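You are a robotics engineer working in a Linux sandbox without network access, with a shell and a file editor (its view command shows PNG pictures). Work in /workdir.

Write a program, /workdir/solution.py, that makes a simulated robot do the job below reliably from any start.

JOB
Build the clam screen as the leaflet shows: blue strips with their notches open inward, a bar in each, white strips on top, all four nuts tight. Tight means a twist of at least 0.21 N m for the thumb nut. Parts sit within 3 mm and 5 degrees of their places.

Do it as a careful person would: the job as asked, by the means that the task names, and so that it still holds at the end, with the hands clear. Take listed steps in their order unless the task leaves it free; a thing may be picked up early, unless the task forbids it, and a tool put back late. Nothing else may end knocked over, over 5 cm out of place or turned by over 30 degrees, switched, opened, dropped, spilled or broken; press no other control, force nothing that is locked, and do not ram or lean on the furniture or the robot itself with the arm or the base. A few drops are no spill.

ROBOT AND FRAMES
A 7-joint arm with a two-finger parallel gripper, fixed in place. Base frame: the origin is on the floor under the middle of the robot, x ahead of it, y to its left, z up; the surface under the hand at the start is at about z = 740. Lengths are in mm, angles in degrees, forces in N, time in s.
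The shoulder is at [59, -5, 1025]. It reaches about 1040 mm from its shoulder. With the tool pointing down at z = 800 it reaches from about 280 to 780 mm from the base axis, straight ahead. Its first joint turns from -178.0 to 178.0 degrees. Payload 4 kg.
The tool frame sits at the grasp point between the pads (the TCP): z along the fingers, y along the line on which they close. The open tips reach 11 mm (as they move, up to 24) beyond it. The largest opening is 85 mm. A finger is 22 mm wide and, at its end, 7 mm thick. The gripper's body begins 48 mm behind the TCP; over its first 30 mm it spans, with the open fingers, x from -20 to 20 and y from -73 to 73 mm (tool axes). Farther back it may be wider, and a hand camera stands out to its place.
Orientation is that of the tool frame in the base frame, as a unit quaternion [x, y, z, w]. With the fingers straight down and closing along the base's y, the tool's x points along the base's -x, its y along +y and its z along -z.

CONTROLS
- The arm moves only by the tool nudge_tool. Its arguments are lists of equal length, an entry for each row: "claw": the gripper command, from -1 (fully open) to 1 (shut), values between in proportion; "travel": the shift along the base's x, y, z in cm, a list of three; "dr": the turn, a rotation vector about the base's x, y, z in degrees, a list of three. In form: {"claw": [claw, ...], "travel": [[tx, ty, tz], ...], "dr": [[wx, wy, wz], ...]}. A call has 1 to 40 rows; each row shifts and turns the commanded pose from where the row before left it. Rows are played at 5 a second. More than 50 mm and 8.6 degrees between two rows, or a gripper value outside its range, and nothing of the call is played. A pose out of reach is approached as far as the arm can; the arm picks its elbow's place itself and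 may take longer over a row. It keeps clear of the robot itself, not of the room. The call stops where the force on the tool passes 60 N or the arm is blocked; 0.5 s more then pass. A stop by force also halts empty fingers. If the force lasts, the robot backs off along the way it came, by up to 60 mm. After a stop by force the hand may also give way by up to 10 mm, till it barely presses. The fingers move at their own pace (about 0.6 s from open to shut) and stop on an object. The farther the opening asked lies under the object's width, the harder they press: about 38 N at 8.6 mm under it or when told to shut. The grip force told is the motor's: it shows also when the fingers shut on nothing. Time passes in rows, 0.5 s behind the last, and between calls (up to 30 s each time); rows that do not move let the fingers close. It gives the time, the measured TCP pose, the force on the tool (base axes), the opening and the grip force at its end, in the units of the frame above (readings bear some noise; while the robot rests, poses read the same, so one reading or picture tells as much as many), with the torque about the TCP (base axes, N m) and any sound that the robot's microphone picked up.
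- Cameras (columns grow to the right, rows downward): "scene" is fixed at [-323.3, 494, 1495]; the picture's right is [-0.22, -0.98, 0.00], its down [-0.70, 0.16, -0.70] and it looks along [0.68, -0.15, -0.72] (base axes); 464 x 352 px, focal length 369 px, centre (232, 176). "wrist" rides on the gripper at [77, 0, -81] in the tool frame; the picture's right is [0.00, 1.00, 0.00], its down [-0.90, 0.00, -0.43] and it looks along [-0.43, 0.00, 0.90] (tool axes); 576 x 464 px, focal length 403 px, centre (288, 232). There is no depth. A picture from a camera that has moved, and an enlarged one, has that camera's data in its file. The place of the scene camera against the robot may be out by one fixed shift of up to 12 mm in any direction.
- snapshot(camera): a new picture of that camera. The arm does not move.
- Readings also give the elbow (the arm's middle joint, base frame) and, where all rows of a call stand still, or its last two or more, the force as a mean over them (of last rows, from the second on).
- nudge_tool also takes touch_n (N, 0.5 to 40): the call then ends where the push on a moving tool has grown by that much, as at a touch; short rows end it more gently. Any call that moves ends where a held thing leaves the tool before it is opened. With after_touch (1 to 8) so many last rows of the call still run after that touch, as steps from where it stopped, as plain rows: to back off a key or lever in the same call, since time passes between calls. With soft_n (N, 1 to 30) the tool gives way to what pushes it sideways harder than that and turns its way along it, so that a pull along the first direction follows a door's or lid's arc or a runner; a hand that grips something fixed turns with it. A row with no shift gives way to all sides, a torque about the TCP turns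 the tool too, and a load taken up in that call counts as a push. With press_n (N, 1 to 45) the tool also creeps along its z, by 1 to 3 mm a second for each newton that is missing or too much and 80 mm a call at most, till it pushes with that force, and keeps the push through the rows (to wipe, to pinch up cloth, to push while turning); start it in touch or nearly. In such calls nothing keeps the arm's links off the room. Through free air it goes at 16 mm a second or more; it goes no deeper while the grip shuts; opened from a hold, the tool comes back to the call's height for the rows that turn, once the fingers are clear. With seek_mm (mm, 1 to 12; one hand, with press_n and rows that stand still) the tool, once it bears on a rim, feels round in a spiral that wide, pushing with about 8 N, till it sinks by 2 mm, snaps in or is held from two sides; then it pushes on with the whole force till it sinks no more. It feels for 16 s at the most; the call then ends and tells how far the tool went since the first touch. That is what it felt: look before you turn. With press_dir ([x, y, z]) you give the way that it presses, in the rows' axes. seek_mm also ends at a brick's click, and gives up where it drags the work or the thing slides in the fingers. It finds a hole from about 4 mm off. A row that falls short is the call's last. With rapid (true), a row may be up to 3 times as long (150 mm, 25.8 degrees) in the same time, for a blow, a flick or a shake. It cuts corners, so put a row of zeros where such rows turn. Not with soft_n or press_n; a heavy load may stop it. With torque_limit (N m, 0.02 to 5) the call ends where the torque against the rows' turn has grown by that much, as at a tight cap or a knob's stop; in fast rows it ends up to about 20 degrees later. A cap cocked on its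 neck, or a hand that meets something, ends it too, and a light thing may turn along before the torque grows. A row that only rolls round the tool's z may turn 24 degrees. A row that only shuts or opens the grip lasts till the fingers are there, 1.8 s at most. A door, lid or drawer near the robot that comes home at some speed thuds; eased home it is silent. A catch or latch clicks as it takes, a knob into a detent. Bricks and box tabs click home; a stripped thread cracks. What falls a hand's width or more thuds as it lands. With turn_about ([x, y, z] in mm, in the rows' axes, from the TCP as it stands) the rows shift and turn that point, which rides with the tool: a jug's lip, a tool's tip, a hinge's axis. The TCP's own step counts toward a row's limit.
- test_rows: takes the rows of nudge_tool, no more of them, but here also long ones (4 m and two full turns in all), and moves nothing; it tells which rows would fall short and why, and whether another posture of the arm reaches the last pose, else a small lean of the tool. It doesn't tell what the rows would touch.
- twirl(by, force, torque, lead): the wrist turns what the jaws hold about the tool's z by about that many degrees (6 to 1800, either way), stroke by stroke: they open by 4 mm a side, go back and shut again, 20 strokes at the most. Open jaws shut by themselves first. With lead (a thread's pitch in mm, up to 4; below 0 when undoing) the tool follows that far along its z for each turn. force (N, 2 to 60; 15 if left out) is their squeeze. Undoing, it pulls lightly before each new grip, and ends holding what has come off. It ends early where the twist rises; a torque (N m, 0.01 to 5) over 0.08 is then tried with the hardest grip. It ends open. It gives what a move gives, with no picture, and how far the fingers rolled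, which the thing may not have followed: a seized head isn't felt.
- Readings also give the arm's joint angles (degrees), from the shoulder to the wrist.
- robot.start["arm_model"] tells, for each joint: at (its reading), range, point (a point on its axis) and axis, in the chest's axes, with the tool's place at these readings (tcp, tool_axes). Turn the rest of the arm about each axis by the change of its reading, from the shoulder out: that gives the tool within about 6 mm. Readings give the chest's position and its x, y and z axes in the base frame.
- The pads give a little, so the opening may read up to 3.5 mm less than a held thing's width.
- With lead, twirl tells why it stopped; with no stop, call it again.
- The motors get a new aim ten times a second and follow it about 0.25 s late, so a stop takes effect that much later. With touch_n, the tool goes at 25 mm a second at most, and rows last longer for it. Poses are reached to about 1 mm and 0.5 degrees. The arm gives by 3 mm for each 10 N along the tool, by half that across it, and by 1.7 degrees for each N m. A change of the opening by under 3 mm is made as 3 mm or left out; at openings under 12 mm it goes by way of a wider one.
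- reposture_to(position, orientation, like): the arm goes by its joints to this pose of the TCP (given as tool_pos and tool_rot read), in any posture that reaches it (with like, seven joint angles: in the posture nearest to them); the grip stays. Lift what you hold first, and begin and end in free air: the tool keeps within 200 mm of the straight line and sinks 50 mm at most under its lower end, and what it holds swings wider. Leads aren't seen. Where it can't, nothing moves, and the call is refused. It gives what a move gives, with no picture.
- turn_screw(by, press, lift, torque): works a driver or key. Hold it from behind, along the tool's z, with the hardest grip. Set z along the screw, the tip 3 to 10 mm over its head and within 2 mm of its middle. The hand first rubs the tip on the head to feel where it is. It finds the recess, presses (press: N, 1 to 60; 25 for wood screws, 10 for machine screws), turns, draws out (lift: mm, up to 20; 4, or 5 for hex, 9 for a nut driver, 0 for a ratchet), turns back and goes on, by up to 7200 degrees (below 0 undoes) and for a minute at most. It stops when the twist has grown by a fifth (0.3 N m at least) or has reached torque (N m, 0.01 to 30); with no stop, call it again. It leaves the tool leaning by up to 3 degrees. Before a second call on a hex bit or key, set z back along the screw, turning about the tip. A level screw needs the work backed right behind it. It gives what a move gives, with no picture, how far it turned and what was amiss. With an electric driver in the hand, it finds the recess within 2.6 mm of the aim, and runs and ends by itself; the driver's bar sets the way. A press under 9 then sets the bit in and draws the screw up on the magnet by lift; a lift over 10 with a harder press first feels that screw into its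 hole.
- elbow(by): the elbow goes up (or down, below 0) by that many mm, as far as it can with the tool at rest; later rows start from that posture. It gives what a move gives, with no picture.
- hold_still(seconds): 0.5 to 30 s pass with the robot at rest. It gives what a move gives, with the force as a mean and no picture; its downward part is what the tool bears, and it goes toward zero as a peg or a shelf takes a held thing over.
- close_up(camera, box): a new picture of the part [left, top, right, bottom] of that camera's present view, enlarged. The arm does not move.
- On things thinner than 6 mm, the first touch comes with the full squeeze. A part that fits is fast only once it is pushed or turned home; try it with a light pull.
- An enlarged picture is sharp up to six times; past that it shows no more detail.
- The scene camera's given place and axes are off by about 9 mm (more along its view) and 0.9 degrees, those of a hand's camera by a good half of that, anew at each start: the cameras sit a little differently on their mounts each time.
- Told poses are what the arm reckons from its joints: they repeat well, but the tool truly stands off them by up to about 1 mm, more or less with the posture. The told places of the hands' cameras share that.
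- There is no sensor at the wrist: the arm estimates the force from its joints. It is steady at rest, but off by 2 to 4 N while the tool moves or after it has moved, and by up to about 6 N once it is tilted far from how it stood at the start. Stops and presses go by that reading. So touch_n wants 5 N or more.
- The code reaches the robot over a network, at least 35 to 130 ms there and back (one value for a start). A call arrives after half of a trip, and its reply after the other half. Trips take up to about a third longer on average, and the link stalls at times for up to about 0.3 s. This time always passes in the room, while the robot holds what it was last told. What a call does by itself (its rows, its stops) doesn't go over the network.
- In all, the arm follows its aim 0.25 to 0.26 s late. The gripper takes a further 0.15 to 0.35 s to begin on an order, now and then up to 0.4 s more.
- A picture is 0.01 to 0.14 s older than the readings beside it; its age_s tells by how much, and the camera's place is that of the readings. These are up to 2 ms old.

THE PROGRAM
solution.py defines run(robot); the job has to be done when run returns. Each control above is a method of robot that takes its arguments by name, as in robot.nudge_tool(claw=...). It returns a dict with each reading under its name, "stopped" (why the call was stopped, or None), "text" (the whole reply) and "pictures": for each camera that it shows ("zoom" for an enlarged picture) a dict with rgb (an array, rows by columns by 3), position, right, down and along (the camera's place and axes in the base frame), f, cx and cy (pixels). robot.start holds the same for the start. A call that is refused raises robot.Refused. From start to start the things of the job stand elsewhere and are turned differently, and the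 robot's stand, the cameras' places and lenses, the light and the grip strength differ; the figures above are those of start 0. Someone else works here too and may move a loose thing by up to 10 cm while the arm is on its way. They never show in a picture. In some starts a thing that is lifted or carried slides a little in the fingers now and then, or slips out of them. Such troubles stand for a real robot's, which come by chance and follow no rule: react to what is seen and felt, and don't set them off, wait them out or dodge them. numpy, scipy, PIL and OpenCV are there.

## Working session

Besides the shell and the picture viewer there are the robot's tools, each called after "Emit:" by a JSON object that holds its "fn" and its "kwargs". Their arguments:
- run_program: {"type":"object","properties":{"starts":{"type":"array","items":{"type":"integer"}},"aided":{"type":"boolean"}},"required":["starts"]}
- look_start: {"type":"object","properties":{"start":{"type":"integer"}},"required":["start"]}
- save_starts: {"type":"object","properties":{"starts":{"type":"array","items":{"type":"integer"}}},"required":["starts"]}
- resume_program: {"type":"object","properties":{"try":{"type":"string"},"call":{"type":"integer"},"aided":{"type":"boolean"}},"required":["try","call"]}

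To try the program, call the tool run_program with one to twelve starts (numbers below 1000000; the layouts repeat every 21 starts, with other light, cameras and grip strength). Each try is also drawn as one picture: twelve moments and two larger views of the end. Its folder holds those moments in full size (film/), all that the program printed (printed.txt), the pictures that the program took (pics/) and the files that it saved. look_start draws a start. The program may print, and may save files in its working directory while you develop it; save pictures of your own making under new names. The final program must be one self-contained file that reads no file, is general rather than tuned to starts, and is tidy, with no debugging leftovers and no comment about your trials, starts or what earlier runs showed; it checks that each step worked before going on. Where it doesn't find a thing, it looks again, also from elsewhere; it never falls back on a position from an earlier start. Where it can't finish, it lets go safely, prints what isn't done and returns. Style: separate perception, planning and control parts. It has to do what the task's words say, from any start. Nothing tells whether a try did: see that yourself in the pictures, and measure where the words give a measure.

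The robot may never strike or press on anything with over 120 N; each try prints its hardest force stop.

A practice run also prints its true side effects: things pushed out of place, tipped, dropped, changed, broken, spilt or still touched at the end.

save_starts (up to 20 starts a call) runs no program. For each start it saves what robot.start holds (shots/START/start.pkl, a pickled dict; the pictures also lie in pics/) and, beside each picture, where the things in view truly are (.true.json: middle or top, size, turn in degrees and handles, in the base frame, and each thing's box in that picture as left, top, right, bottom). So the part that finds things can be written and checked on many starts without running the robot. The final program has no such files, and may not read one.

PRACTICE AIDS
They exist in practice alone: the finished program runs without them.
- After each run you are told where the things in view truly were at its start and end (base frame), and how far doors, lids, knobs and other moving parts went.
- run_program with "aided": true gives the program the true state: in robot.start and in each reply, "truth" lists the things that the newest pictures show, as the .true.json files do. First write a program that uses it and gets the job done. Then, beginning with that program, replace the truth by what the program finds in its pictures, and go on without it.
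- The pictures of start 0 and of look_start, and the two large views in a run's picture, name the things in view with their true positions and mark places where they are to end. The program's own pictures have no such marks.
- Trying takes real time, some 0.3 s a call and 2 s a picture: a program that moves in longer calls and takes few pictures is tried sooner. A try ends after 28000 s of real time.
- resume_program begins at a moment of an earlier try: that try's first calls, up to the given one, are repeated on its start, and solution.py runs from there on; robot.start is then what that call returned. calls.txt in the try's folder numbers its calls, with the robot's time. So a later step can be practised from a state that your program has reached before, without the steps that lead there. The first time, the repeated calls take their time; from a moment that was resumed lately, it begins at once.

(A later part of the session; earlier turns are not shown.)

```bash
cd /workdir && cat src/20_gauge.py
```

```text
def straight_edge(start, end, outward, count):
    """Model points of an edge, as rows of (place, outward normal, direction)."""
    along = np.subtract(end, start) / np.linalg.norm(np.subtract(end, start))
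    return np.array([(point, outward, along) for point in np.linspace(start, end, count)], float)


def hole_edge(middle, radius):
    spokes = unit(np.arange(0.0, 360.0, 15.0))
    return np.stack([middle + radius * spokes, -spokes, np.cross(UP, spokes)], 1)


FRAME_EDGES = np.concatenate(
    [straight_edge((-156, side * y, RAIL_TOP - 0.7), (156, side * y, RAIL_TOP - 0.7), (0, side * out, 0), 79)
     for side in (-1, 1) for y, out in ((RAIL_INNER, -1), (FRAME_HALF[1], 1))]
    + [straight_edge((side * x, -reach, PLATE_TOP - 0.5), (side * x, reach, PLATE_TOP - 0.5), (side * out, 0, 0), 40)
       for side in (-1, 1) for x, out, reach in ((PLATE_INNER, -1, 60), (FRAME_HALF[0], 1, 96))])


class Trace:
    """Where model edges really lie in a view: the steepest drop of a tone outward of each point."""

    def __init__(self, view, tone, pose, edges, reach, least=0.1):
        spots = view.project(pose(edges[:, 0]))
        along = view.project(pose(edges[:, 0] + edges[:, 2])) - spots
        across = np.c_[-along[:, 1], along[:, 0]] / (np.linalg.norm(along, axis=1)[:, None] + 1e-9)
        outward = view.project(pose(edges[:, 0] + edges[:, 1])) - spots
        across *= np.sign((outward * across).sum(1))[:, None]
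        steps = np.arange(-reach - 1.25, reach + 1.3, 0.25)
        profile, seen = view.read(tone, spots[:, None] + across[:, None] * steps[:, None])
        drop = (profile[:, :-8] - profile[:, 8:]) * (seen[:, :-8] & seen[:, 8:])
        rows, peak = np.arange(len(edges)), drop[:, 1:-1].argmax(1) + 1
        before, at, after = (drop[rows, peak + k] for k in (-1, 0, 1))
        offset = steps[4:-4][peak] + 0.125 * (before - after) / np.minimum(before - 2 * at + after, -1e-6)
        self.in_sight = seen[:, np.abs(steps) <= 2].all(1)
        self.found = self.in_sight & (at > least) & (at >= before) & (at >= after)
        self.view, self.points, self.across = view, edges[self.found, 0], across[self.found]
        self.pixels = (spots + across * offset[:, None])[self.found]

    def misses(self, pose, camera=None):
        return ((self.view.project(pose(self.points), camera) - self.pixels) * self.across).sum(1)

    def agreeing(self, pose, tolerance=1.2):
        """For each model point, whether an edge was found where this pose has it."""
        agree = self.found.copy()
        agree[self.found] = np.abs(self.misses(pose)) < tolerance
        return agree


def robust_fit(misses, spread, start, scale):
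    """The parameters that best explain pixel misses; spread is how far each is expected to stray."""
    spread, x = np.array(spread, float), np.array(start, float)
    for _ in range(3):
        miss = misses(x)
        slopes = np.array([(misses(x + step) - miss) / 1e-3 for step in np.diag(spread * 1e-3)]).T
        change = np.zeros(len(x))
        for _ in range(4):
            weighted = slopes.T / (scale ** 2 + (miss + slopes @ change) ** 2)
            change = -np.linalg.solve(weighted @ slopes + np.eye(len(x)), weighted @ miss + x / spread)
        x += change * spread
    return x


def fit_edges(view, tone, guess, edges, spread, reaches, least=0.1):
    """The pose near guess at which the edges fit the view, and the last trace."""
    x = np.zeros(6)
    for reach in reaches:
        trace = Trace(view, tone, guess @ Pose.step(x), edges, reach, least)
        x = robust_fit(lambda six: trace.misses(guess @ Pose.step(six)), spread, x, max(0.5, reach / 4))
    return guess @ Pose.step(x), trace


class Gauge:
    """Measures things whose place is roughly known, to a fraction of a millimetre."""

    FIXED = 1e-3

    def __init__(self, view):
        self.view = view

    def frame(self, guess, covers, doubt=1.5):
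        """The frame's pose from the edges that the covering parts leave in sight."""
        view = self.view.without(covers)
        reach = doubt * 3 * view.focal / (view.camera.p[2] - TABLE - RAIL_TOP)
        spread = (doubt, doubt, self.FIXED, self.FIXED, self.FIXED, doubt / 5)
        pose, trace = fit_edges(view, view.tones["steel"], guess, FRAME_EDGES, spread, (reach + 2, reach / 2 + 2, 2))
        agreeing = trace.agreeing(pose).sum()
        if agreeing < max(10, 0.45 * trace.in_sight.sum()):
            raise Trouble("the frame is not where it was")
        return Pose.level(*pose.p[:2], TABLE, pose.heading)

    def part(self, part, held):
        """The pose of a part that lies level, or that is held and may have slid or tipped."""
        measure = {"blue": self._strip, "white": self._strip, "bar": self._bar, "nut": self._nut}[part.kind]
        return measure(part, held)

    def _plan_view(self, image, pose, xs, ys, z):
        points = pose(lattice(xs, ys, z)).reshape(len(xs), len(ys), 3)
        return self.view.read(image, self.view.project(points))

    def _hole(self, tone, pose, middle, radius, reach):
        """The pose shifted so that middle lies on the darkest round hole nearby, and its contrast."""
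        cell, rim = 0.25, radius + 2.5
        xs, ys = (np.arange(-r - rim, r + rim + 0.01, cell) for r in reach)
        values, seen = self._plan_view(tone, pose, middle[0] + xs, middle[1] + ys, middle[2])
        if not seen.any():
            return pose, 0.0
        around = np.arange(-rim, rim + 0.01, cell)
        distance = np.hypot(around[:, None], around) - radius
        inside, outside = (distance > -1.6) & (distance < 0), (distance > 0) & (distance < 1.6)
        kernel = (outside / outside.sum() - inside / inside.sum()).astype(np.float32)
        whole = cv2.filter2D(seen.astype(np.float32), -1, np.abs(kernel) / 2, borderType=cv2.BORDER_CONSTANT)
        contrast = cv2.filter2D(values, -1, kernel) * (whole > 0.97)
        i, j = np.unravel_index(contrast.argmax(), contrast.shape)
        return pose @ Pose((xs[i], ys[j], 0)), float(contrast[i, j])

    def _strip(self, part, held):
        length, width, height = SIZE[part.kind]
        tone, hole = self.view.tones[part.kind], np.array([STUD_X, 0, height])
        face, seen = self._plan_view(tone, part.pose, np.arange(100.0, 156), np.arange(-8.0, 9), height)
        top = np.percentile(face[seen], 75) if seen.any() else 0
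        if top < 0.3:
            raise Trouble(f"no {part.kind} strip where it should be")
        pose, contrast = self._hole(ramp(tone / top, 0.55, 0.95).astype(np.float32), part.pose, hole, STRIP_HOLE, (25, 6))
        if contrast < 0.3:
            raise Trouble(f"the {part.kind} strip's hole is not in sight")
        edges = np.concatenate([hole_edge(hole, STRIP_HOLE), self._strip_side(part, -1), self._strip_side(part, 1)])
        spread = (3, 3, 6, 0.3, 4, 2) if held else (3, 3, 0.5, self.FIXED, self.FIXED, 3)
        pose, trace = fit_edges(self.view, tone / top, pose, edges[edges[:, 0, 0] > 0], spread, (10, 5, 2, 2))
        if trace.agreeing(pose).sum() < max(30, 0.45 * trace.in_sight.sum()):
            raise Trouble(f"the {part.kind} strip's edges don't fit")
        return pose

    @staticmethod
    def _strip_side(part, side):
        """The level stretches of a strip's upper edge on one side."""
        length, width, height = SIZE[part.kind]
        end, y = length / 2 - 2, side * width / 2
        runs = [(-end, end, height)]
        if part.kind == "blue":
            runs = [(-end, -TEETH_END - 3, height), (TEETH_END + 3, end, height)]
            runs += ([(4 - TEETH_END, TEETH_END - 4, TOOTH_TOP)] if side == part.wall
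                     else [(x + 9, x + 22, TOOTH_TOP) for x in NOTCHES[:-1]])
        return np.concatenate([straight_edge((x0, y, z), (x1, y, z), (0, side, 0), int((x1 - x0) / 2)) for x0, x1, z in runs])

    def _bar_sides(self, pose, start):
        """The outline of a bar's bright middle as the camera sees it."""
        length, _, height = SIZE["bar"]
        _, y, z = pose.inverse(self.view.camera.p) - height / 2 * UP
        return np.concatenate([
            straight_edge((start, *(4.2 * out + (0, height / 2))), (length / 2 - 4, *(4.2 * out + (0, height / 2))), (0, *out), 40)
            for out in np.array([(z, -y), (-z, y)]) / np.hypot(y, z)])

    def strip_lift(self, part):
        """How far the higher end of a strip stands off this pose, in a slanted view; None if it isn't there."""
        far_side = -np.sign(part.pose.inverse(self.view.camera.p)[1])
        spread = (self.FIXED, 0.4, 8, self.FIXED, 4, 0.1)
        pose, trace = fit_edges(self.view, self.view.tones[part.kind], part.pose, self._strip_side(part, far_side),
                                spread, (16, 7, 4, 2))
        if trace.agreeing(pose, 1.5).sum() < max(20, 0.5 * trace.in_sight.sum()):
            return None
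        ends = lattice((-STUD_X, STUD_X), 0, 0)
        return float(np.abs(pose(ends) - part.pose(ends))[:, 2].max())

    def wall_beyond(self, bar):
        """How much blue wall shows beyond the worse end of a bar, from above; None if the bar isn't there.

        A bar that rests on a wall instead of in the notch hides it.
        """
        half, cell, classes = SIZE["bar"][0] / 2, 0.25, self.view.classes
        body, _ = self._plan_view(classes, bar.pose, np.arange(6 - half, half - 6), np.arange(-3, 3.1, 0.5), 5.0)
        if body[..., CLASSES.index("grey")].mean() < 0.5:
            return None
        walls = [self._plan_view(classes, bar.pose, end * (half + np.arange(-5, 9, cell)), np.arange(-6, 6.1, 0.5),
                                 TOOTH_TOP + SEAT["blue"] - SEAT["bar"])[0] for end in (-1, 1)]
        return float(min(wall[..., CLASSES.index("blue")].sum(0).min() for wall in walls) * cell)

    def _bar(self, part, held):
        grey, (length, _, height) = self.view.tones["grey"], SIZE["bar"]
        shoulder, cell = length / 2 - 1, 0.5
        xs, ys = np.arange(shoulder - 50, shoulder + 30, cell), np.arange(-15, 15.1, cell)
        values, seen = self._plan_view(grey, part.pose, xs, ys, height - 2)
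        across = np.convolve(values[:60].mean(0), np.r_[-np.ones(8), np.ones(17), -np.ones(8)], "valid")
        middle = across.argmax() + 16
        beyond = np.convolve((values[:, middle - 4:middle + 5].mean(1) < 0.5) & seen[:, middle], np.ones(4), "valid") == 4
        if not beyond.any() or beyond.argmax() < 30:
            raise Trouble("no bar end where it should be")
        pose = part.pose @ Pose((xs[beyond.argmax()] - length / 2, ys[middle], 0))
        sides = [self._bar_sides(pose, -30)]
        ends = [straight_edge((shoulder, side * 2.8, 8.8), (shoulder, side * 3.4, 8.8), (1, 0, 0), 4) for side in (-1, 1)]
        spread = (3, 3, self.FIXED, self.FIXED, self.FIXED, 1 if held else 3)
        pose, trace = fit_edges(self.view, grey, pose, np.concatenate(ends + sides), spread, (7, 4, 3))
        agree = trace.agreeing(pose, 2.5)
        if agree[:8].sum() < 3 or agree.sum() < 0.4 * trace.in_sight.sum():
            raise Trouble("the bar's edges don't fit")
        return pose

    def _nut(self, part, held):
        light, hole = np.minimum(self.view.tones["light"], 0.8), np.array([0, 0, SIZE["nut"][2]])
        face, seen = self._plan_view(light, part.pose, np.arange(-9.0, 10), np.arange(-9.0, 10), hole[2])
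        tone = np.minimum(light / np.median(face), 1.15).astype(np.float32)
        pose, contrast = self._hole(tone, part.pose, hole, NUT_HOLE, (8, 3 if held else 8))
        if contrast < 0.12:
            raise Trouble("no nut where it should be")
        spread = (2, 2) + (self.FIXED,) * 4
        return fit_edges(self.view, tone, pose, hole_edge(hole, NUT_HOLE), spread, (3, 2), 0.05)[0]

    def wall_side(self, pose):
        """The side of a blue strip, +1 or -1 in its own y, on which the notches are closed."""
        xs = np.arange(-TEETH_END + 4, TEETH_END - 4, 1.0)
        roughness = []
        for side in (-1, 1):
            light, seen = self._plan_view(self.view.tones["light"], pose, xs, side * np.array([8.0, 8.5, 9.0]), TOOTH_TOP)
            waves = [np.exp(2j * np.pi * k * xs / (NOTCHES[1] - NOTCHES[0])) for k in (1, 2, 3)]
            weight = seen.all(1)
            if weight.sum() < 90:
                raise Trouble("too little of the blue strip is in sight")
            swing = (light.mean(1) - light[weight].mean()) * weight
            roughness.append(np.linalg.norm([swing @ wave for wave in waves]) / weight.sum())
        if max(roughness) < 1.5 * min(roughness):
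            raise Trouble("can't tell which way the notches open")
        return 1 if roughness[1] < roughness[0] else -1


class Eye:
    """The wrist camera; learns how it really sits on the hand."""

    def __init__(self, robot, arm):
        self.robot, self.arm = robot, arm
        self.offset = np.zeros(3)
        self.table_colour = np.array([95.0, 150.0, 100.0])
        self.nominal = self.mount = arm.pose.inverse @ told_pose(robot.start["pictures"]["wrist"])

    def look(self):
        picture = self.robot.snapshot(camera="wrist")["pictures"]["wrist"]
        return View(picture, self, self.arm.pose, self.arm.width)

    def tie_to_arm(self, views):
        """Splits the gap between told camera places and arm readings into mount and fixed offset."""
        rows = np.vstack([np.c_[v.reading.R, np.eye(3)] for v in views] + [np.eye(6)[3:] * [[0.1], [0.1], [1.0]]])
        gaps = np.concatenate([v.told.p - v.reading.p for v in views] + [np.zeros(3)])
        place, self.offset = np.linalg.lstsq(rows, gaps, rcond=None)[0].reshape(2, 3)
        turn = Rotation.from_matrix([v.reading.R.T @ v.told.R for v in views]).mean().as_matrix()
        self.nominal, self.mount = Pose(place, turn), Pose(place, turn) @ self.nominal.inverse @ self.mount

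    def calibrate(self, views, frame, reaches):
        """Fits the camera's mount and the bare frame's pose to these views; returns the latter."""
        x = np.r_[(self.nominal.inverse @ self.mount).p,
                  Rotation.from_matrix(self.nominal.R.T @ self.mount.R).as_rotvec(degrees=True), 0, 0, 0]

        def unpack(values):
            return self.nominal @ Pose.step(values[:6]), frame @ Pose.level(*values[6:8], 0, values[8])

        def misses(values):
            mount, pose = unpack(values)
            return np.concatenate([trace.misses(pose, tool @ mount) for trace, tool in zip(traces, tools)])

        tools, pose = [view.tool for view in views], frame
        for reach in reaches:
            pixels = [max(2.0, reach * view.focal / (view.camera.p[2] - TABLE)) for view in views]
            traces = [Trace(view, view.tones["steel"], pose, FRAME_EDGES[::2], r) for view, r in zip(views, pixels)]
            x = robust_fit(misses, (8, 8, 8, 0.5, 0.5, 0.5, 20, 20, 5), x, max(0.5, max(pixels) / 4))
            self.mount, pose = unpack(x)
        if any(trace.agreeing(pose).sum() < 0.5 * trace.in_sight.sum() for trace in traces):
            raise Trouble("the frame looks different from view to view")
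        return pose


class Scene:
    """What is known of the things on the table; fitted parts are kept in the frame's axes."""

    def __init__(self):
        self.frame = self.leaflet = self.table = self.bare = None
        self.loose, self.fitted = [], []

    @property
    def covers(self):
        return [part.within(self.frame) for part in self.fitted]

    def of_kind(self, kind):
        return [part for part in self.loose if part.kind == kind]

    def forget(self, part):
        self.loose = [other for other in self.loose if other is not part]

    def suspect(self, kind, pose):
        """Notes that a part may have fallen to the table under this pose."""
        self.loose.append(Part(kind, Pose.level(*pose.p[:2], TABLE, pose.heading), score=0.6))

    def inset(self, points):
        """How far inside the table's edge these points lie."""
        return -(np.asarray(points)[..., :2] @ self.table[:, :2].T + self.table[:, 2]).max(-1)

    def note_fixtures(self, views):
        """Finds the frame, the leaflet and the table's edge; returns whether all were seen."""
        found = [[item for view in views for item in Chart(view).find(kind)] for kind in ("frame", "leaflet")]
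        if all(found):
            self.frame, self.leaflet = (max(items, key=lambda item: item[0])[1] for items in found)
            self._note_table(views)
        return all(found)

    def _note_table(self, views):
        grid = lattice(np.arange(-500, 1400, 10), np.arange(-1000, 1400, 10), TABLE)
        green = np.zeros(len(grid), bool)
        for view in views:
            classes, seen = Chart(view).colours(grid.reshape(190, -1, 3))
            solid = cv2.erode((seen & (classes[..., 0] > 0.9)).astype(np.uint8), np.ones((2, 2), np.uint8))
            green |= solid.ravel() > 0
        _, labels = cv2.connectedComponents(green.reshape(190, -1).astype(np.uint8))
        largest = np.bincount(labels.ravel())[1:].argmax() + 1
        bare = grid[labels.ravel() == largest, :2]
        self.table, self.bare = ConvexHull(bare).equations, KDTree(bare)

    def is_bare(self, points):
        """Whether the table was seen to be bare at these places."""
        return bool(self.bare.query(points[:, :2])[0].max() < 8)

    def note_parts(self, view, kinds=tuple(SIZE)):
        """Renews the loose parts from a view; returns those that it shows whole."""
        view = view.without(self.covers)
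        chart, whole = Chart(view, self.inset), []
        for kind in kinds:
            self.loose = [part for part in self.loose if part.kind != kind or not view.shows(part.outline(4))]
            for score, pose in chart.find(kind):
                twins = [part for part in self.of_kind(kind) if same_place(kind, part.pose, pose)]
                part = Part(kind, pose, 0, score)
                if kind == "bar" and chart.share("grey", pose(lattice((-RACK_RAIL, RACK_RAIL), (-11, 11), 10))) > 0.6:
                    part.pose = pose.moved(RACK_LIFT * UP)
                shown = view.shows(part.outline(4))
                if self._plausible(part) and (shown or all(score > twin.score for twin in twins)):
                    self.loose = [other for other in self.loose if other not in twins] + [part]
                    whole += [part] * shown
        return whole

    def _plausible(self, part):
        """Whether a find lies on the table and not behind the leaflet; at the very edge it has to be a clear one."""
        x, y, _ = self.leaflet.inverse(part.pose.p)
        on_table = self.inset(part.pose.p) > (-15 if part.score > 0.86 else 5)
        return on_table and (x < 0 or abs(y) > LEAFLET_HALF + 0.2 * x)
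```

```bash
cd /workdir && cat src/30_plan.py src/40_arm.py
```

```text
# ------------------------------------------------------------------ planning

TRANSIT = TABLE + 105.0
HOVER = 26.0
OPENINGS = {"blue": (40, 34, 30), "white": (40, 34, 30), "bar": (24, 20), "nut": (44, 38)}
MARKS = {"blue": (STUD_X, 15.2), "white": (STUD_X, 10.0), "bar": (91.5, 10.0)}
TIP_HEIGHT = {"blue": 2.7, "white": 2.5, "bar": -0.7, "nut": 5.5}

SURVEY = ([(azimuth, 560, 1290, 0, 34, 0) for azimuth in (96, 68, 40, 12, -16, -44)]
          + [(azimuth, 455, 1200, 0, 8, 0) for azimuth in (-40, -6, 28, 62, 96)])


def seats():
    """All places to fill, in the frame's axes and in the leaflet's order."""
    rails = [Part(kind, Pose((0, side * STUD_Y, SEAT[kind])), side * (kind == "blue"))
             for kind in ("blue", "white") for side in (1, -1)]
    bars = [Part("bar", Pose.level(x, 0, SEAT["bar"], 90)) for x in NOTCHES]
    nuts = [Part("nut", Pose((x * STUD_X, y * STUD_Y, STUD_TOP - NUT_ENTRY)))
            for x, y in ((1, 1), (-1, -1), (-1, 1), (1, -1))]
    return rails[:2] + bars + rails[2:] + nuts


def beside(seat):
    """Where a held part waits so that one picture shows both it and the frame, in the frame's axes."""
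    inward = -np.sign(seat.pose.p[1]) * np.array([0.0, 1.0, 0.0])
    shift = {"bar": (25, 0), "nut": (-40, 0)}.get(seat.kind, (25, 45))
    return seat.pose.moved(shift[0] * seat.pose.R[:, 0] + shift[1] * inward).at_height(STUD_TOP + 12)


def finger_points(opening):
    inner, tip = opening / 2, fingertip(opening)
    levels = ((tip, 0), (tip, 7), (tip / 2, 10), (0, 0), (-8, 14), (-16, 23), (-25, 32), (-36, 36))
    return np.vstack([lattice((-11, 0, 11), (-inner - y, inner + y), z) for z, y in levels])


HAND_BODY = np.vstack([
    lattice((-20, 20), np.linspace(-73, 73, 7), (-48, -78)),
    lattice((55, 80, 102), (-25, 0, 25), (-68, -112)),
    *[50 * unit(np.arange(0.0, 360.0, 30.0)) - depth * UP for depth in (100, 160, 220, 300)]])


@dataclass
class Box:
    pose: Pose
    low: tuple
    high: tuple

    def distance(self, points):
        local = self.pose.inverse(points)
        gap = np.maximum(self.low - local, local - self.high)
        return float((np.linalg.norm(np.maximum(gap, 0), axis=-1) + np.minimum(gap.max(-1), 0)).min())


def part_box(part):
    length, width, height = SIZE[part.kind]
    return Box(part.pose, (-length / 2, -width / 2, 0), (length / 2, width / 2, height))


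def frame_boxes(frame):
    boxes = []
    for half in (frame, frame @ Pose.level(heading=180)):
        boxes += [Box(half, (-FRAME_HALF[0], RAIL_INNER, 0), (*FRAME_HALF, RAIL_TOP)),
                  Box(half, (PLATE_INNER, -FRAME_HALF[1], 0), (*FRAME_HALF, PLATE_TOP))]
        boxes += [Box(half @ Pose((x, STUD_Y, 0)), (-4, -4, 0), (4, 4, STUD_TOP)) for x in (-STUD_X, STUD_X)]
    return boxes


def leaflet_boxes(leaflet):
    board = leaflet @ Pose(R=euler("y", np.degrees(np.arctan2(LEAFLET_DEPTH, LEAFLET_TOP))))
    return [Box(board, (0, -LEAFLET_HALF, 0), (80, LEAFLET_HALF, np.hypot(LEAFLET_DEPTH, LEAFLET_TOP))),
            Box(leaflet, (0, -LEAFLET_HALF, 0), (LEAFLET_DEPTH + 20, LEAFLET_HALF, 12))]


ROBOT_BASE = Box(Pose(), (-200, -80, 0), (125, 240, 1100))


@dataclass
class Grasp:
    """How to take a part and where it then goes; sight, pick and hold are the tool in the part's axes."""
    part: Part
    sight: Pose
    pick: Pose
    hold: Pose
    opening: float
    seat: Part


class Reach:
    """What the arm can do, from its link lengths, with the elbow up."""

    def __init__(self, start):
        model = start["arm_model"]
        points = np.array(model["point"] + [model["tcp"]]) + start["chest position"]
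        self.shoulder = np.r_[points[0, :2], points[1, 2]]
        self.upper, self.fore, self.hand = np.linalg.norm(points[[3, 5, 7]] - points[[1, 3, 5]], axis=1)

    def azimuth(self, point):
        return bearing(point - self.shoulder)

    def joints(self, tool):
        """The joint angles for a pose, or None if the wrist is too far or too near."""
        wrist = tool((0, 0, -self.hand)) - self.shoulder
        distance, radial = np.linalg.norm(wrist), unit(bearing(wrist))
        if not 280 < distance < self.upper + self.fore - 12:
            return None
        rise = np.arcsin(wrist[2] / distance) + np.arccos(
            (self.upper ** 2 + distance ** 2 - self.fore ** 2) / (2 * self.upper * distance))
        upper, sideways = np.cos(rise) * radial + np.sin(rise) * UP, np.cross(UP, radial)
        forearm = (wrist - self.upper * upper) / self.fore
        x, y, z = tool.R.T
        return np.degrees([np.arctan2(radial[1], radial[0]), np.pi / 2 - rise, 0, np.arccos(upper @ forearm),
                           np.arctan2(z @ sideways, z @ np.cross(sideways, forearm)), np.arccos(z @ forearm),
                           np.arctan2(y @ forearm, x @ forearm)])

    def effort(self, tool):
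        """How awkward a pose is: 0 when easy, infinite when out of reach."""
        joints = self.joints(tool)
        if joints is None:
            return np.inf
        _, lean, _, elbow, swing, bend, twist = np.abs(joints)
        if joints[1] < 10 or swing > 65 or not 12 < bend < 108:
            return np.inf
        return float(2 * (ramp(elbow, 36, 21) + ramp(elbow, 130, 140) + ramp(swing, 30, 65) + ramp(bend, 30, 12)
                          + ramp(twist, 135, 180)) + twist / 200)

    def stance(self, tool, twist_near=0.0):
        """(azimuth, radius, height, twist, pitch, roll) of a pose."""
        azimuth = self.azimuth(tool.p)
        heading, pitch, roll = hand_angles(tool)
        twist = twist_near + wrap(heading - azimuth - twist_near)
        return np.array([azimuth, span(tool.p, self.shoulder), tool.p[2], twist, pitch, roll])

    def pose(self, stance):
        azimuth, radius, height, twist, pitch, roll = stance
        return hand_pose(self.shoulder + radius * unit(azimuth), azimuth + twist, pitch, roll).at_height(height)


class Planner:
    """Chooses viewpoints, grasps, routes and resting places that are in reach and clear."""

    def __init__(self, scene, eye, reach):
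        self.scene, self.eye, self.reach = scene, eye, reach
        self.failed_picks = []

    def obstacles(self, but=None):
        scene, boxes = self.scene, [ROBOT_BASE]
        if scene.leaflet:
            boxes += leaflet_boxes(scene.leaflet)
        if scene.frame:
            boxes += frame_boxes(scene.frame) + [part_box(part) for part in scene.covers]
        return boxes + [part_box(part) for part in scene.loose if part is not but]

    def clearance(self, tools, opening, held=None, but=None, boxes=None):
        own = np.vstack([HAND_BODY, finger_points(opening)] + ([held.outline(count=21)] if held else []))
        points = np.vstack([tool(own) for tool in tools])
        return min(box.distance(points) for box in boxes or self.obstacles(but))

    # routes

    def route(self, start, wrist_angle, goal, opening, held):
        """Poses from start to goal: up to carrying height, round the robot, and down."""
        a = self.reach.stance(start, wrist_angle)
        b = self.reach.stance(goal, a[3])
        if abs(b[3]) > 185:
            b = self.reach.stance(goal)
        first, last = (np.r_[s[:2], max(s[2], TRANSIT), s[3:]] for s in (a, b))
        wanted = min(12.0, self.clearance([self.reach.pose(s) for s in (first, last)], opening, held) - 1)
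        best = None
        for via in self._detours(first, last, held):
            poses = self._through([first, *via, last])
            merit = min(wanted, self.clearance(poses, opening, held))
            merit -= 100 * np.mean([np.isinf(self.reach.effort(pose)) for pose in poses[1:]])
            if best is None or merit > best[0]:
                best = merit, via
            if merit >= wanted:
                break
        return self._through([a, first, *best[1], last, b])[1:]

    @staticmethod
    def _detours(first, last, held):
        yield []
        for height, radius in ((0, 520), (0, 450), (0, 380), (0, 600), (TABLE + 200, 480), (TABLE + 330, 520)):
            out, back = (np.r_[s[0], radius, max(s[2], height), s[3], s[4:] * bool(held)] for s in (first, last))
            yield [out, back]
            yield [out, np.r_[out[:3], back[3:]], back]
            yield [out, np.r_[back[:3], out[3:]], back]

    def _through(self, stances):
        poses = [self.reach.pose(stances[0])]
        for a, b in zip(stances, stances[1:]):
            azimuth, radius, height, twist, pitch, roll = b - a
            length = np.linalg.norm((np.radians(azimuth) * max(a[1], b[1]), radius, height))
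            count = int(np.ceil(max(length / 42, np.hypot(azimuth + twist, np.hypot(pitch, roll)) / 7.5) - 1e-3))
            poses += [self.reach.pose(a + (b - a) * k / count) for k in range(1, count + 1)]
        return poses

    # viewpoints

    def viewpoint(self, points, distance, heading, across=None, held=None):
        """A pose that shows these points, with little turning from heading; across asks for a slanted view."""
        middle, options = (points.min(0) + points.max(0)) / 2, []
        asides = (0,) if across is None else (0, -0.4, 0.4)
        for turn, pitch, aside in itertools.product(range(-180, 180, 20), range(-25, 46, 10), asides):
            hand = hand_pose((0, 0, 0), heading + turn, pitch)
            camera = hand @ self.eye.mount
            ray = camera.R @ (aside, -0.19, 1) / np.linalg.norm((aside, 0.19, 1))
            slant = np.hypot(*ray[:2]) if across is None else 4 * abs(abs(ray @ across) - 0.42)
            for farther in (1.0, 1.2, 1.45):
                tool = hand.moved(middle - farther * distance * ray - camera.p)
                local = (tool @ self.eye.mount).inverse(points)
                right, down = (local[:, :2] / local[:, 2:]).T
                if np.abs(right).max() < 0.62 and -0.52 < down.min() and down.max() < 0.15:
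                    options.append((self.reach.effort(tool) + 3 * slant + 2 * farther + abs(turn) / 250, tool))
                    break
        for cost, tool in sorted(options, key=lambda option: option[0]):
            if cost < np.inf and self.clearance([tool], FULL_OPENING, held) > 20:
                return tool
        raise Trouble("there is no place to look from")

    def calibration_poses(self):
        """Poses that show the frame's nearest corners from close by, with the hand turned different ways."""
        corners = self.scene.frame(lattice((-STUD_X + 20, STUD_X - 20), (-STUD_Y + 15, STUD_Y - 15), RAIL_TOP))
        corner = min(corners, key=lambda point: abs(span(point, self.reach.shoulder) - 470))
        poses = []
        for twist, distance, pitch in ((0, 220, 15), (-100, 190, 10), (-100, 135, 0), (100, 135, 0), (100, 190, 10)):
            hand = hand_pose((0, 0, 0), self.reach.azimuth(corner) + twist, pitch)
            camera = hand @ self.eye.mount
            tool = hand.moved(corner - distance * camera.R @ (0, -0.15, 0.99) - camera.p)
            tool = tool.at_height(max(tool.p[2], TRANSIT))
            if self.reach.effort(tool) < np.inf and self.clearance([tool], FULL_OPENING) > 15:
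                poses.append(tool)
        return poses

    def upright(self, point, heading):
        """The easier of the two upright tool poses at this point that lie along heading."""
        return min((hand_pose(point, heading + turn) for turn in (0, 180)), key=self.reach.effort)

    # grasps

    def easiest(self, parts, seat):
        try:
            return self.grasp(parts, seat)[0]
        except Trouble:
            return min(parts, key=lambda part: abs(span(part.pose.p, self.reach.shoulder) - 500))

    def tool_on(self, part, pitch, roll, opening):
        """The tool in a part's axes: the tips low on it, and its hole or end in the camera's sight."""
        hand = hand_pose((0, 0, 0), 0, pitch, roll)
        tip = hand((0, 0, fingertip(SIZE[part.kind][1])))
        lowest = hand(finger_points(opening))[:, 2].min()
        floor = 1.5 - (RACK_LIFT if part.pose.p[2] > TABLE + 1 and part.kind == "bar" else 0)
        z = max(TIP_HEIGHT[part.kind] - tip[2] - (part.kind == "nut") * 0.15 * abs(pitch), floor - lowest)
        pad = hand((0, 0, (z - SIZE[part.kind][2] * 0.6) / -hand.R[2, 2]))
        if part.kind == "nut":
            return hand.moved((-pad[0], -pad[1], z))
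        farthest = 26.0 if part.kind == "bar" else 95.0
        x = min(self.sighting(part, hand.at_height(z)).p[0], farthest - pad[0])
        return hand.moved((x, -pad[1], z))

    def sighting(self, part, tool):
        """The tool shifted along a part until the part's hole or end is well inside the picture."""
        if part.kind not in MARKS:
            return tool
        mark_x, mark_z = MARKS[part.kind]
        camera = tool @ self.eye.mount
        ray = camera.R @ (0, -0.42, 1)
        return tool.moved((mark_x - camera.p[0] - ray[0] * (camera.p[2] - mark_z) / -ray[2], 0, 0))

    def grasp(self, parts, seat=None):
        """The easiest way to take one of these parts such that it can then go to this seat."""
        kind, options = parts[0].kind, []
        turns = range(0, 360, 30) if kind == "nut" else (0, 180)
        rolls = {"bar": (0, -8, 8, -15, 15), "nut": (0,)}.get(kind, (0, -7, 7))
        for pitch in (0, -7, 7, -14, 14, -20, 20):
            hold = self.tool_on(parts[0], pitch, 0, OPENINGS[kind][0])
            ways = [(self._seat_effort(way, hold), way) for way in map(seat.turned, turns)] if seat else [(0, None)]
            for part, turn, roll in itertools.product(parts, turns, rolls):
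                turned = part.turned(turn)
                cost, way = min((item for item in ways if not (seat and turned.wall) or item[1].wall == turned.wall),
                                key=lambda item: item[0])
                if cost < np.inf:
                    tool = turned.pose @ self.tool_on(part, pitch, roll, OPENINGS[kind][0])
                    cost += (abs(pitch) / 7) ** 1.5 / 2 + abs(roll) / (10 if kind == "bar" else 2.5)
                    cost += max(self.reach.effort(tool), self.reach.effort(tool.at_height(TRANSIT)))
                    cost += 4 * (1 - part.score) + self._doubt(tool)
                    options.append((cost, part, turned, pitch, roll, way))
        options = sorted((option for option in options if option[0] < np.inf), key=lambda option: option[0])
        for margin in (3.0, 1.0):
            for _, part, turned, pitch, roll, way in options[:120]:
                for opening in OPENINGS[kind]:
                    pick = self.tool_on(part, pitch, roll, opening)
                    sight = self.sighting(part, pick.moved(HOVER * UP))
                    tools = [turned.pose @ tool for tool in (pick, pick.moved(8 * UP), pick.moved(HOVER * UP), sight)]
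                    if self.clearance(tools, opening, but=part) > margin:
                        return part, Grasp(turned, sight, pick, self.tool_on(part, pitch, 0, opening), opening, way)
        raise Trouble(f"found no way to take the {kind}")

    def _doubt(self, tool):
        """Extra cost of a pick for each that failed at the same place, more so if it was turned the same."""
        return sum(1 + (np.linalg.norm(tool.turn_to(failed)) < 5)
                   for failed in self.failed_picks if span(tool.p, failed.p) < 18)

    def _seat_effort(self, seat, hold):
        frame = self.scene.frame
        tools = [frame @ seat.pose @ hold, frame @ beside(seat) @ hold]
        if self.clearance(tools, OPENINGS[seat.kind][0], boxes=leaflet_boxes(self.scene.leaflet)) < 8:
            return np.inf
        return max(self.reach.effort(tool) for tool in tools + [tools[0].at_height(TRANSIT)])

    # moving the frame, and things out of its way

    def workable(self, frame, spare=0.0):
        """Whether the upright hand can turn right round over each stud."""
        for stud in frame(lattice((-STUD_X, STUD_X), (-STUD_Y, STUD_Y), SEAT["nut"] + 28)):
            outward = unit(self.reach.azimuth(stud))
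            for shift in (spare * outward + 30 * UP, -spare * outward):
                if np.isinf(self.reach.effort(hand_pose(stud + shift, bearing(outward)))):
                    return False
            sweep = stud + 106 * unit(np.arange(0.0, 360.0, 10.0)) + 68 * UP
            if leaflet_boxes(self.scene.leaflet)[0].distance(sweep) < 8 + spare:
                return False
        return True

    def frame_move(self):
        """The nearest workable place for the frame, and the nuts that lie in the way to it."""
        frame, best = self.scene.frame, None
        steps = lattice(np.arange(-200, 201, 8), np.arange(-200, 201, 8), np.arange(-27, 28, 3))
        costs = np.hypot(np.hypot(steps[:, 0], steps[:, 1]), 2.5 * steps[:, 2])
        for k in np.argsort(costs):
            if best and costs[k] > best[0]:
                break
            goal = Pose.level(*(frame.p[:2] + steps[k, :2]), TABLE, frame.heading + steps[k, 2])
            corners = goal(lattice((-FRAME_HALF[0], FRAME_HALF[0]), (-FRAME_HALF[1], FRAME_HALF[1]), 0))
            near_enough = max(span(corner, self.reach.shoulder) for corner in corners) < self.reach.upper + self.reach.fore
            if near_enough and self.scene.inset(corners).min() > 5 and self.workable(goal, 8.0):
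                blocking = self.in_the_way(goal)
                if all(part.kind == "nut" for part in blocking) and (not best or costs[k] + 40 * len(blocking) < best[0]):
                    best = costs[k] + 40 * len(blocking), goal, blocking
        if not best:
            raise Trouble("found no place for the frame within reach")
        return best[1:]

    def in_the_way(self, goal):
        """The loose parts that the frame would crowd on its way to goal."""
        frame = self.scene.frame
        areas = [Box(frame.toward(goal, share), (-FRAME_HALF[0], -FRAME_HALF[1], -50), (*FRAME_HALF, 50))
                 for share in np.linspace(0, 1, 5)]
        blocking = []
        for part in self.scene.loose:
            gaps = [area.distance(part.outline()) for area in areas]
            if min(gaps) < min(gaps[0] - 2, 40 if part.kind == "bar" else 24):
                blocking.append(part)
        return blocking

    def frame_hold(self, goal):
        """The tool, in the frame's axes, for drawing the frame to goal, and the width that it grips.

        A bare frame is taken by a rail, one with parts on it by an end plate.
        """
        if self.scene.fitted:
            width, middle = FRAME_HALF[0] - PLATE_INNER, (FRAME_HALF[0] + PLATE_INNER) / 2
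            holds = [hand_pose((x, 0, 40), heading) for x in (-middle, middle) for heading in (90, 270)]
        else:
            width = FRAME_HALF[1] - RAIL_INNER
            holds = [hand_pose((x, y, 30), heading)
                     for x, y, heading in itertools.product((0, -40, 40, -80, 80), (-STUD_Y, STUD_Y), (0, 180))]
        frame, options = self.scene.frame, []
        for hold in holds:
            if self.clearance([frame @ hold], width + 16) > 3:
                effort = max(self.reach.effort((place @ hold).at_height(TRANSIT)) for place in (frame, goal))
                options.append((effort + abs(hold.p[0]) / 40, hold))
        cost, hold = min(options, key=lambda option: option[0], default=(np.inf, None))
        if np.isinf(cost):
            raise Trouble("can't reach the frame")
        return hold, width

    def free_spot(self, held, frame):
        """A tool pose that sets the held part down on bare table, clear of this place of the frame too."""
        boxes = self.obstacles() + [Box(pose, (-FRAME_HALF[0], -FRAME_HALF[1], 0), (*FRAME_HALF, 50))
                                    for pose in (frame, self.scene.frame)]
        options = []
        for azimuth, radius, twist in itertools.product(range(-50, 101, 3), range(340, 700, 25), (0, 45, -45, 90, -90)):
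            place = Pose.level(*(self.reach.shoulder + radius * unit(azimuth))[:2], TABLE, azimuth + twist)
            outline = held.at(place).outline()
            if self.scene.is_bare(held.at(place).outline(15, 21)):
                room = min(box.distance(outline) for box in boxes)
                tool = place @ held.pose.inverse
                if room > 22:
                    options.append((self.reach.effort(tool.at_height(TRANSIT)) + self.reach.effort(tool)
                                    - min(room, 60) / 10 + span(place.p, frame.p) / 300, tool))
        for cost, tool in sorted(options, key=lambda option: option[0]):
            if cost < np.inf and self.clearance([tool], OPENINGS[held.kind][0]) > 8:
                return tool
        raise Trouble("found no free spot on the table")


# ------------------------------------------------------------------- control

class Arm:
    """Plays poses on the robot, and keeps track of the pose that it is commanded to."""

    TOUCH = 8.0

    def __init__(self, robot):
        self.robot = robot
        self.opening, self.holding = FULL_OPENING, False
        self._read(robot.start)

    def _read(self, reply, aim=None):
        self.pose = Pose(reply["tool_pos"], Rotation.from_quat(reply["tool_rot"]).as_matrix())
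        self.width, self.joints = reply["width"], reply["joint angles"]
        self.aim = self.pose if aim is None or reply["stopped"] else aim
        return reply

    def _play(self, poses, openings=None, **options):
        """Runs through the poses, a row each; returns why it was stopped, if it was."""
        openings = openings or [self.opening] * len(poses)
        self.holding &= openings[-1] == 0
        for k in range(0, len(poses), 40):
            path, self.opening = [self.aim] + poses[k:k + 40], openings[k:k + 40][-1]
            stopped = self._read(self.robot.nudge_tool(
                claw=[1 - 2 * opening / FULL_OPENING for opening in openings[k:k + 40]],
                travel=[((b.p - a.p) / 10).tolist() for a, b in zip(path, path[1:])],
                dr=[a.turn_to(b).tolist() for a, b in zip(path, path[1:])], **options), path[-1])["stopped"]
            if (self.holding and self.width < 5) or "left the tool" in (stopped or ""):
                self.holding = False
                raise Slip("the part slipped out of the fingers")
            if stopped:
                return stopped
        return None

    @staticmethod
    def _line(start, goal, pace):
        count = max(np.linalg.norm(goal.p - start.p) / pace, np.linalg.norm(start.turn_to(goal)) / 7.5, 1)
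        return [start.toward(goal, share) for share in np.linspace(0, 1, int(np.ceil(count)) + 1)[1:]]

    def follow(self, poses, opening=None):
        """Moves through free air and comes to rest; a new opening is taken at carrying height."""
        poses = self._line(self.aim, poses[0], 45) + poses[1:] + poses[-1:] * 2
        high = np.maximum.accumulate([pose.p[2] > TRANSIT - 2 for pose in poses])
        stopped = self._play(poses, [opening if up and opening is not None else self.opening for up in high])
        miss, turn = np.linalg.norm(self.pose.p - self.aim.p), np.linalg.norm(self.aim.turn_to(self.pose))
        self.aim = self.aim.toward(self.pose, 1.0 if miss > 2 or turn > 0.6 else 0.3)
        if stopped:
            raise Trouble(f"the arm was stopped: {stopped}")
        if miss > 12 or turn > 5:
            raise Trouble("the arm fell short of its goal")

    def move(self, goal, pace=40.0):
        self.follow(self._line(self.aim, goal, pace))

    def rise(self, height, pace=25.0):
        self.move(self.aim.moved(height * UP), pace)

    def settle(self, goal, mark=(0, 0, 0)):
        """Brings this point of the tool exactly to goal; always from above, because of the joints' friction."""
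        above = goal.moved(8 * UP)
        for _ in range(3):
            self.follow(self._line(self.aim, above, 40) + self._line(above, goal, 4))
            if span(self.pose(mark), goal(mark)) < 0.55 and np.abs(self.pose.turn_to(goal)).max() < 0.2:
                return

    def feel(self, *goals, pace=4.0, force=TOUCH):
        """Moves gently through these poses; returns whether a touch ended the move."""
        poses = [pose for a, b in zip((self.aim,) + goals, goals) for pose in self._line(a, b, pace)]
        return bool(self._play(poses, touch_n=force))

    def lower_to(self, height, pace=4.0, force=TOUCH):
        return self.feel(self.aim.at_height(height), pace=pace, force=force)

    def seek(self, radius):
        """Presses down and feels round for a hole."""
        self._play([self.aim] * 4, press_n=9, seek_mm=radius, press_dir=[0, 0, -1])
        self.aim = self.pose

    def jiggle(self, shifts):
        """Presses down lightly while the hand sways through these level shifts and back."""
        self._play([self.aim.moved(shift) for shift in shifts] + [self.aim] * 2, press_n=8, press_dir=[0, 0, -1])
        self.aim = self.pose

    def grip(self, opening):
        """Opens or shuts the fingers; returns their width."""
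        self._play([self.aim], [opening])
        self.holding = opening == 0 and self.width > 5
        return self.width

    def straighten(self, joints):
        """Takes this posture again if the elbow has wandered aside and the robot finds a way."""
        if abs(self.joints[2]) > 35 or self.joints[5] < 0:
            with contextlib.suppress(self.robot.Refused):
                self._read(self.robot.reposture_to(position=self.aim.p.tolist(), like=joints.tolist(),
                                                   orientation=Rotation.from_matrix(self.aim.R).as_quat().tolist()))

    def twirl(self, torque):
        """Screws a nut on for some strokes; returns the turn and whether the torque was reached."""
        reply = self._read(self.robot.twirl(by=1800, lead=THREAD, torque=torque))
        self.opening = self.width
        return abs(reply["fingers rolled"]), "torque asked for" in (reply["stopped"] or "")
```

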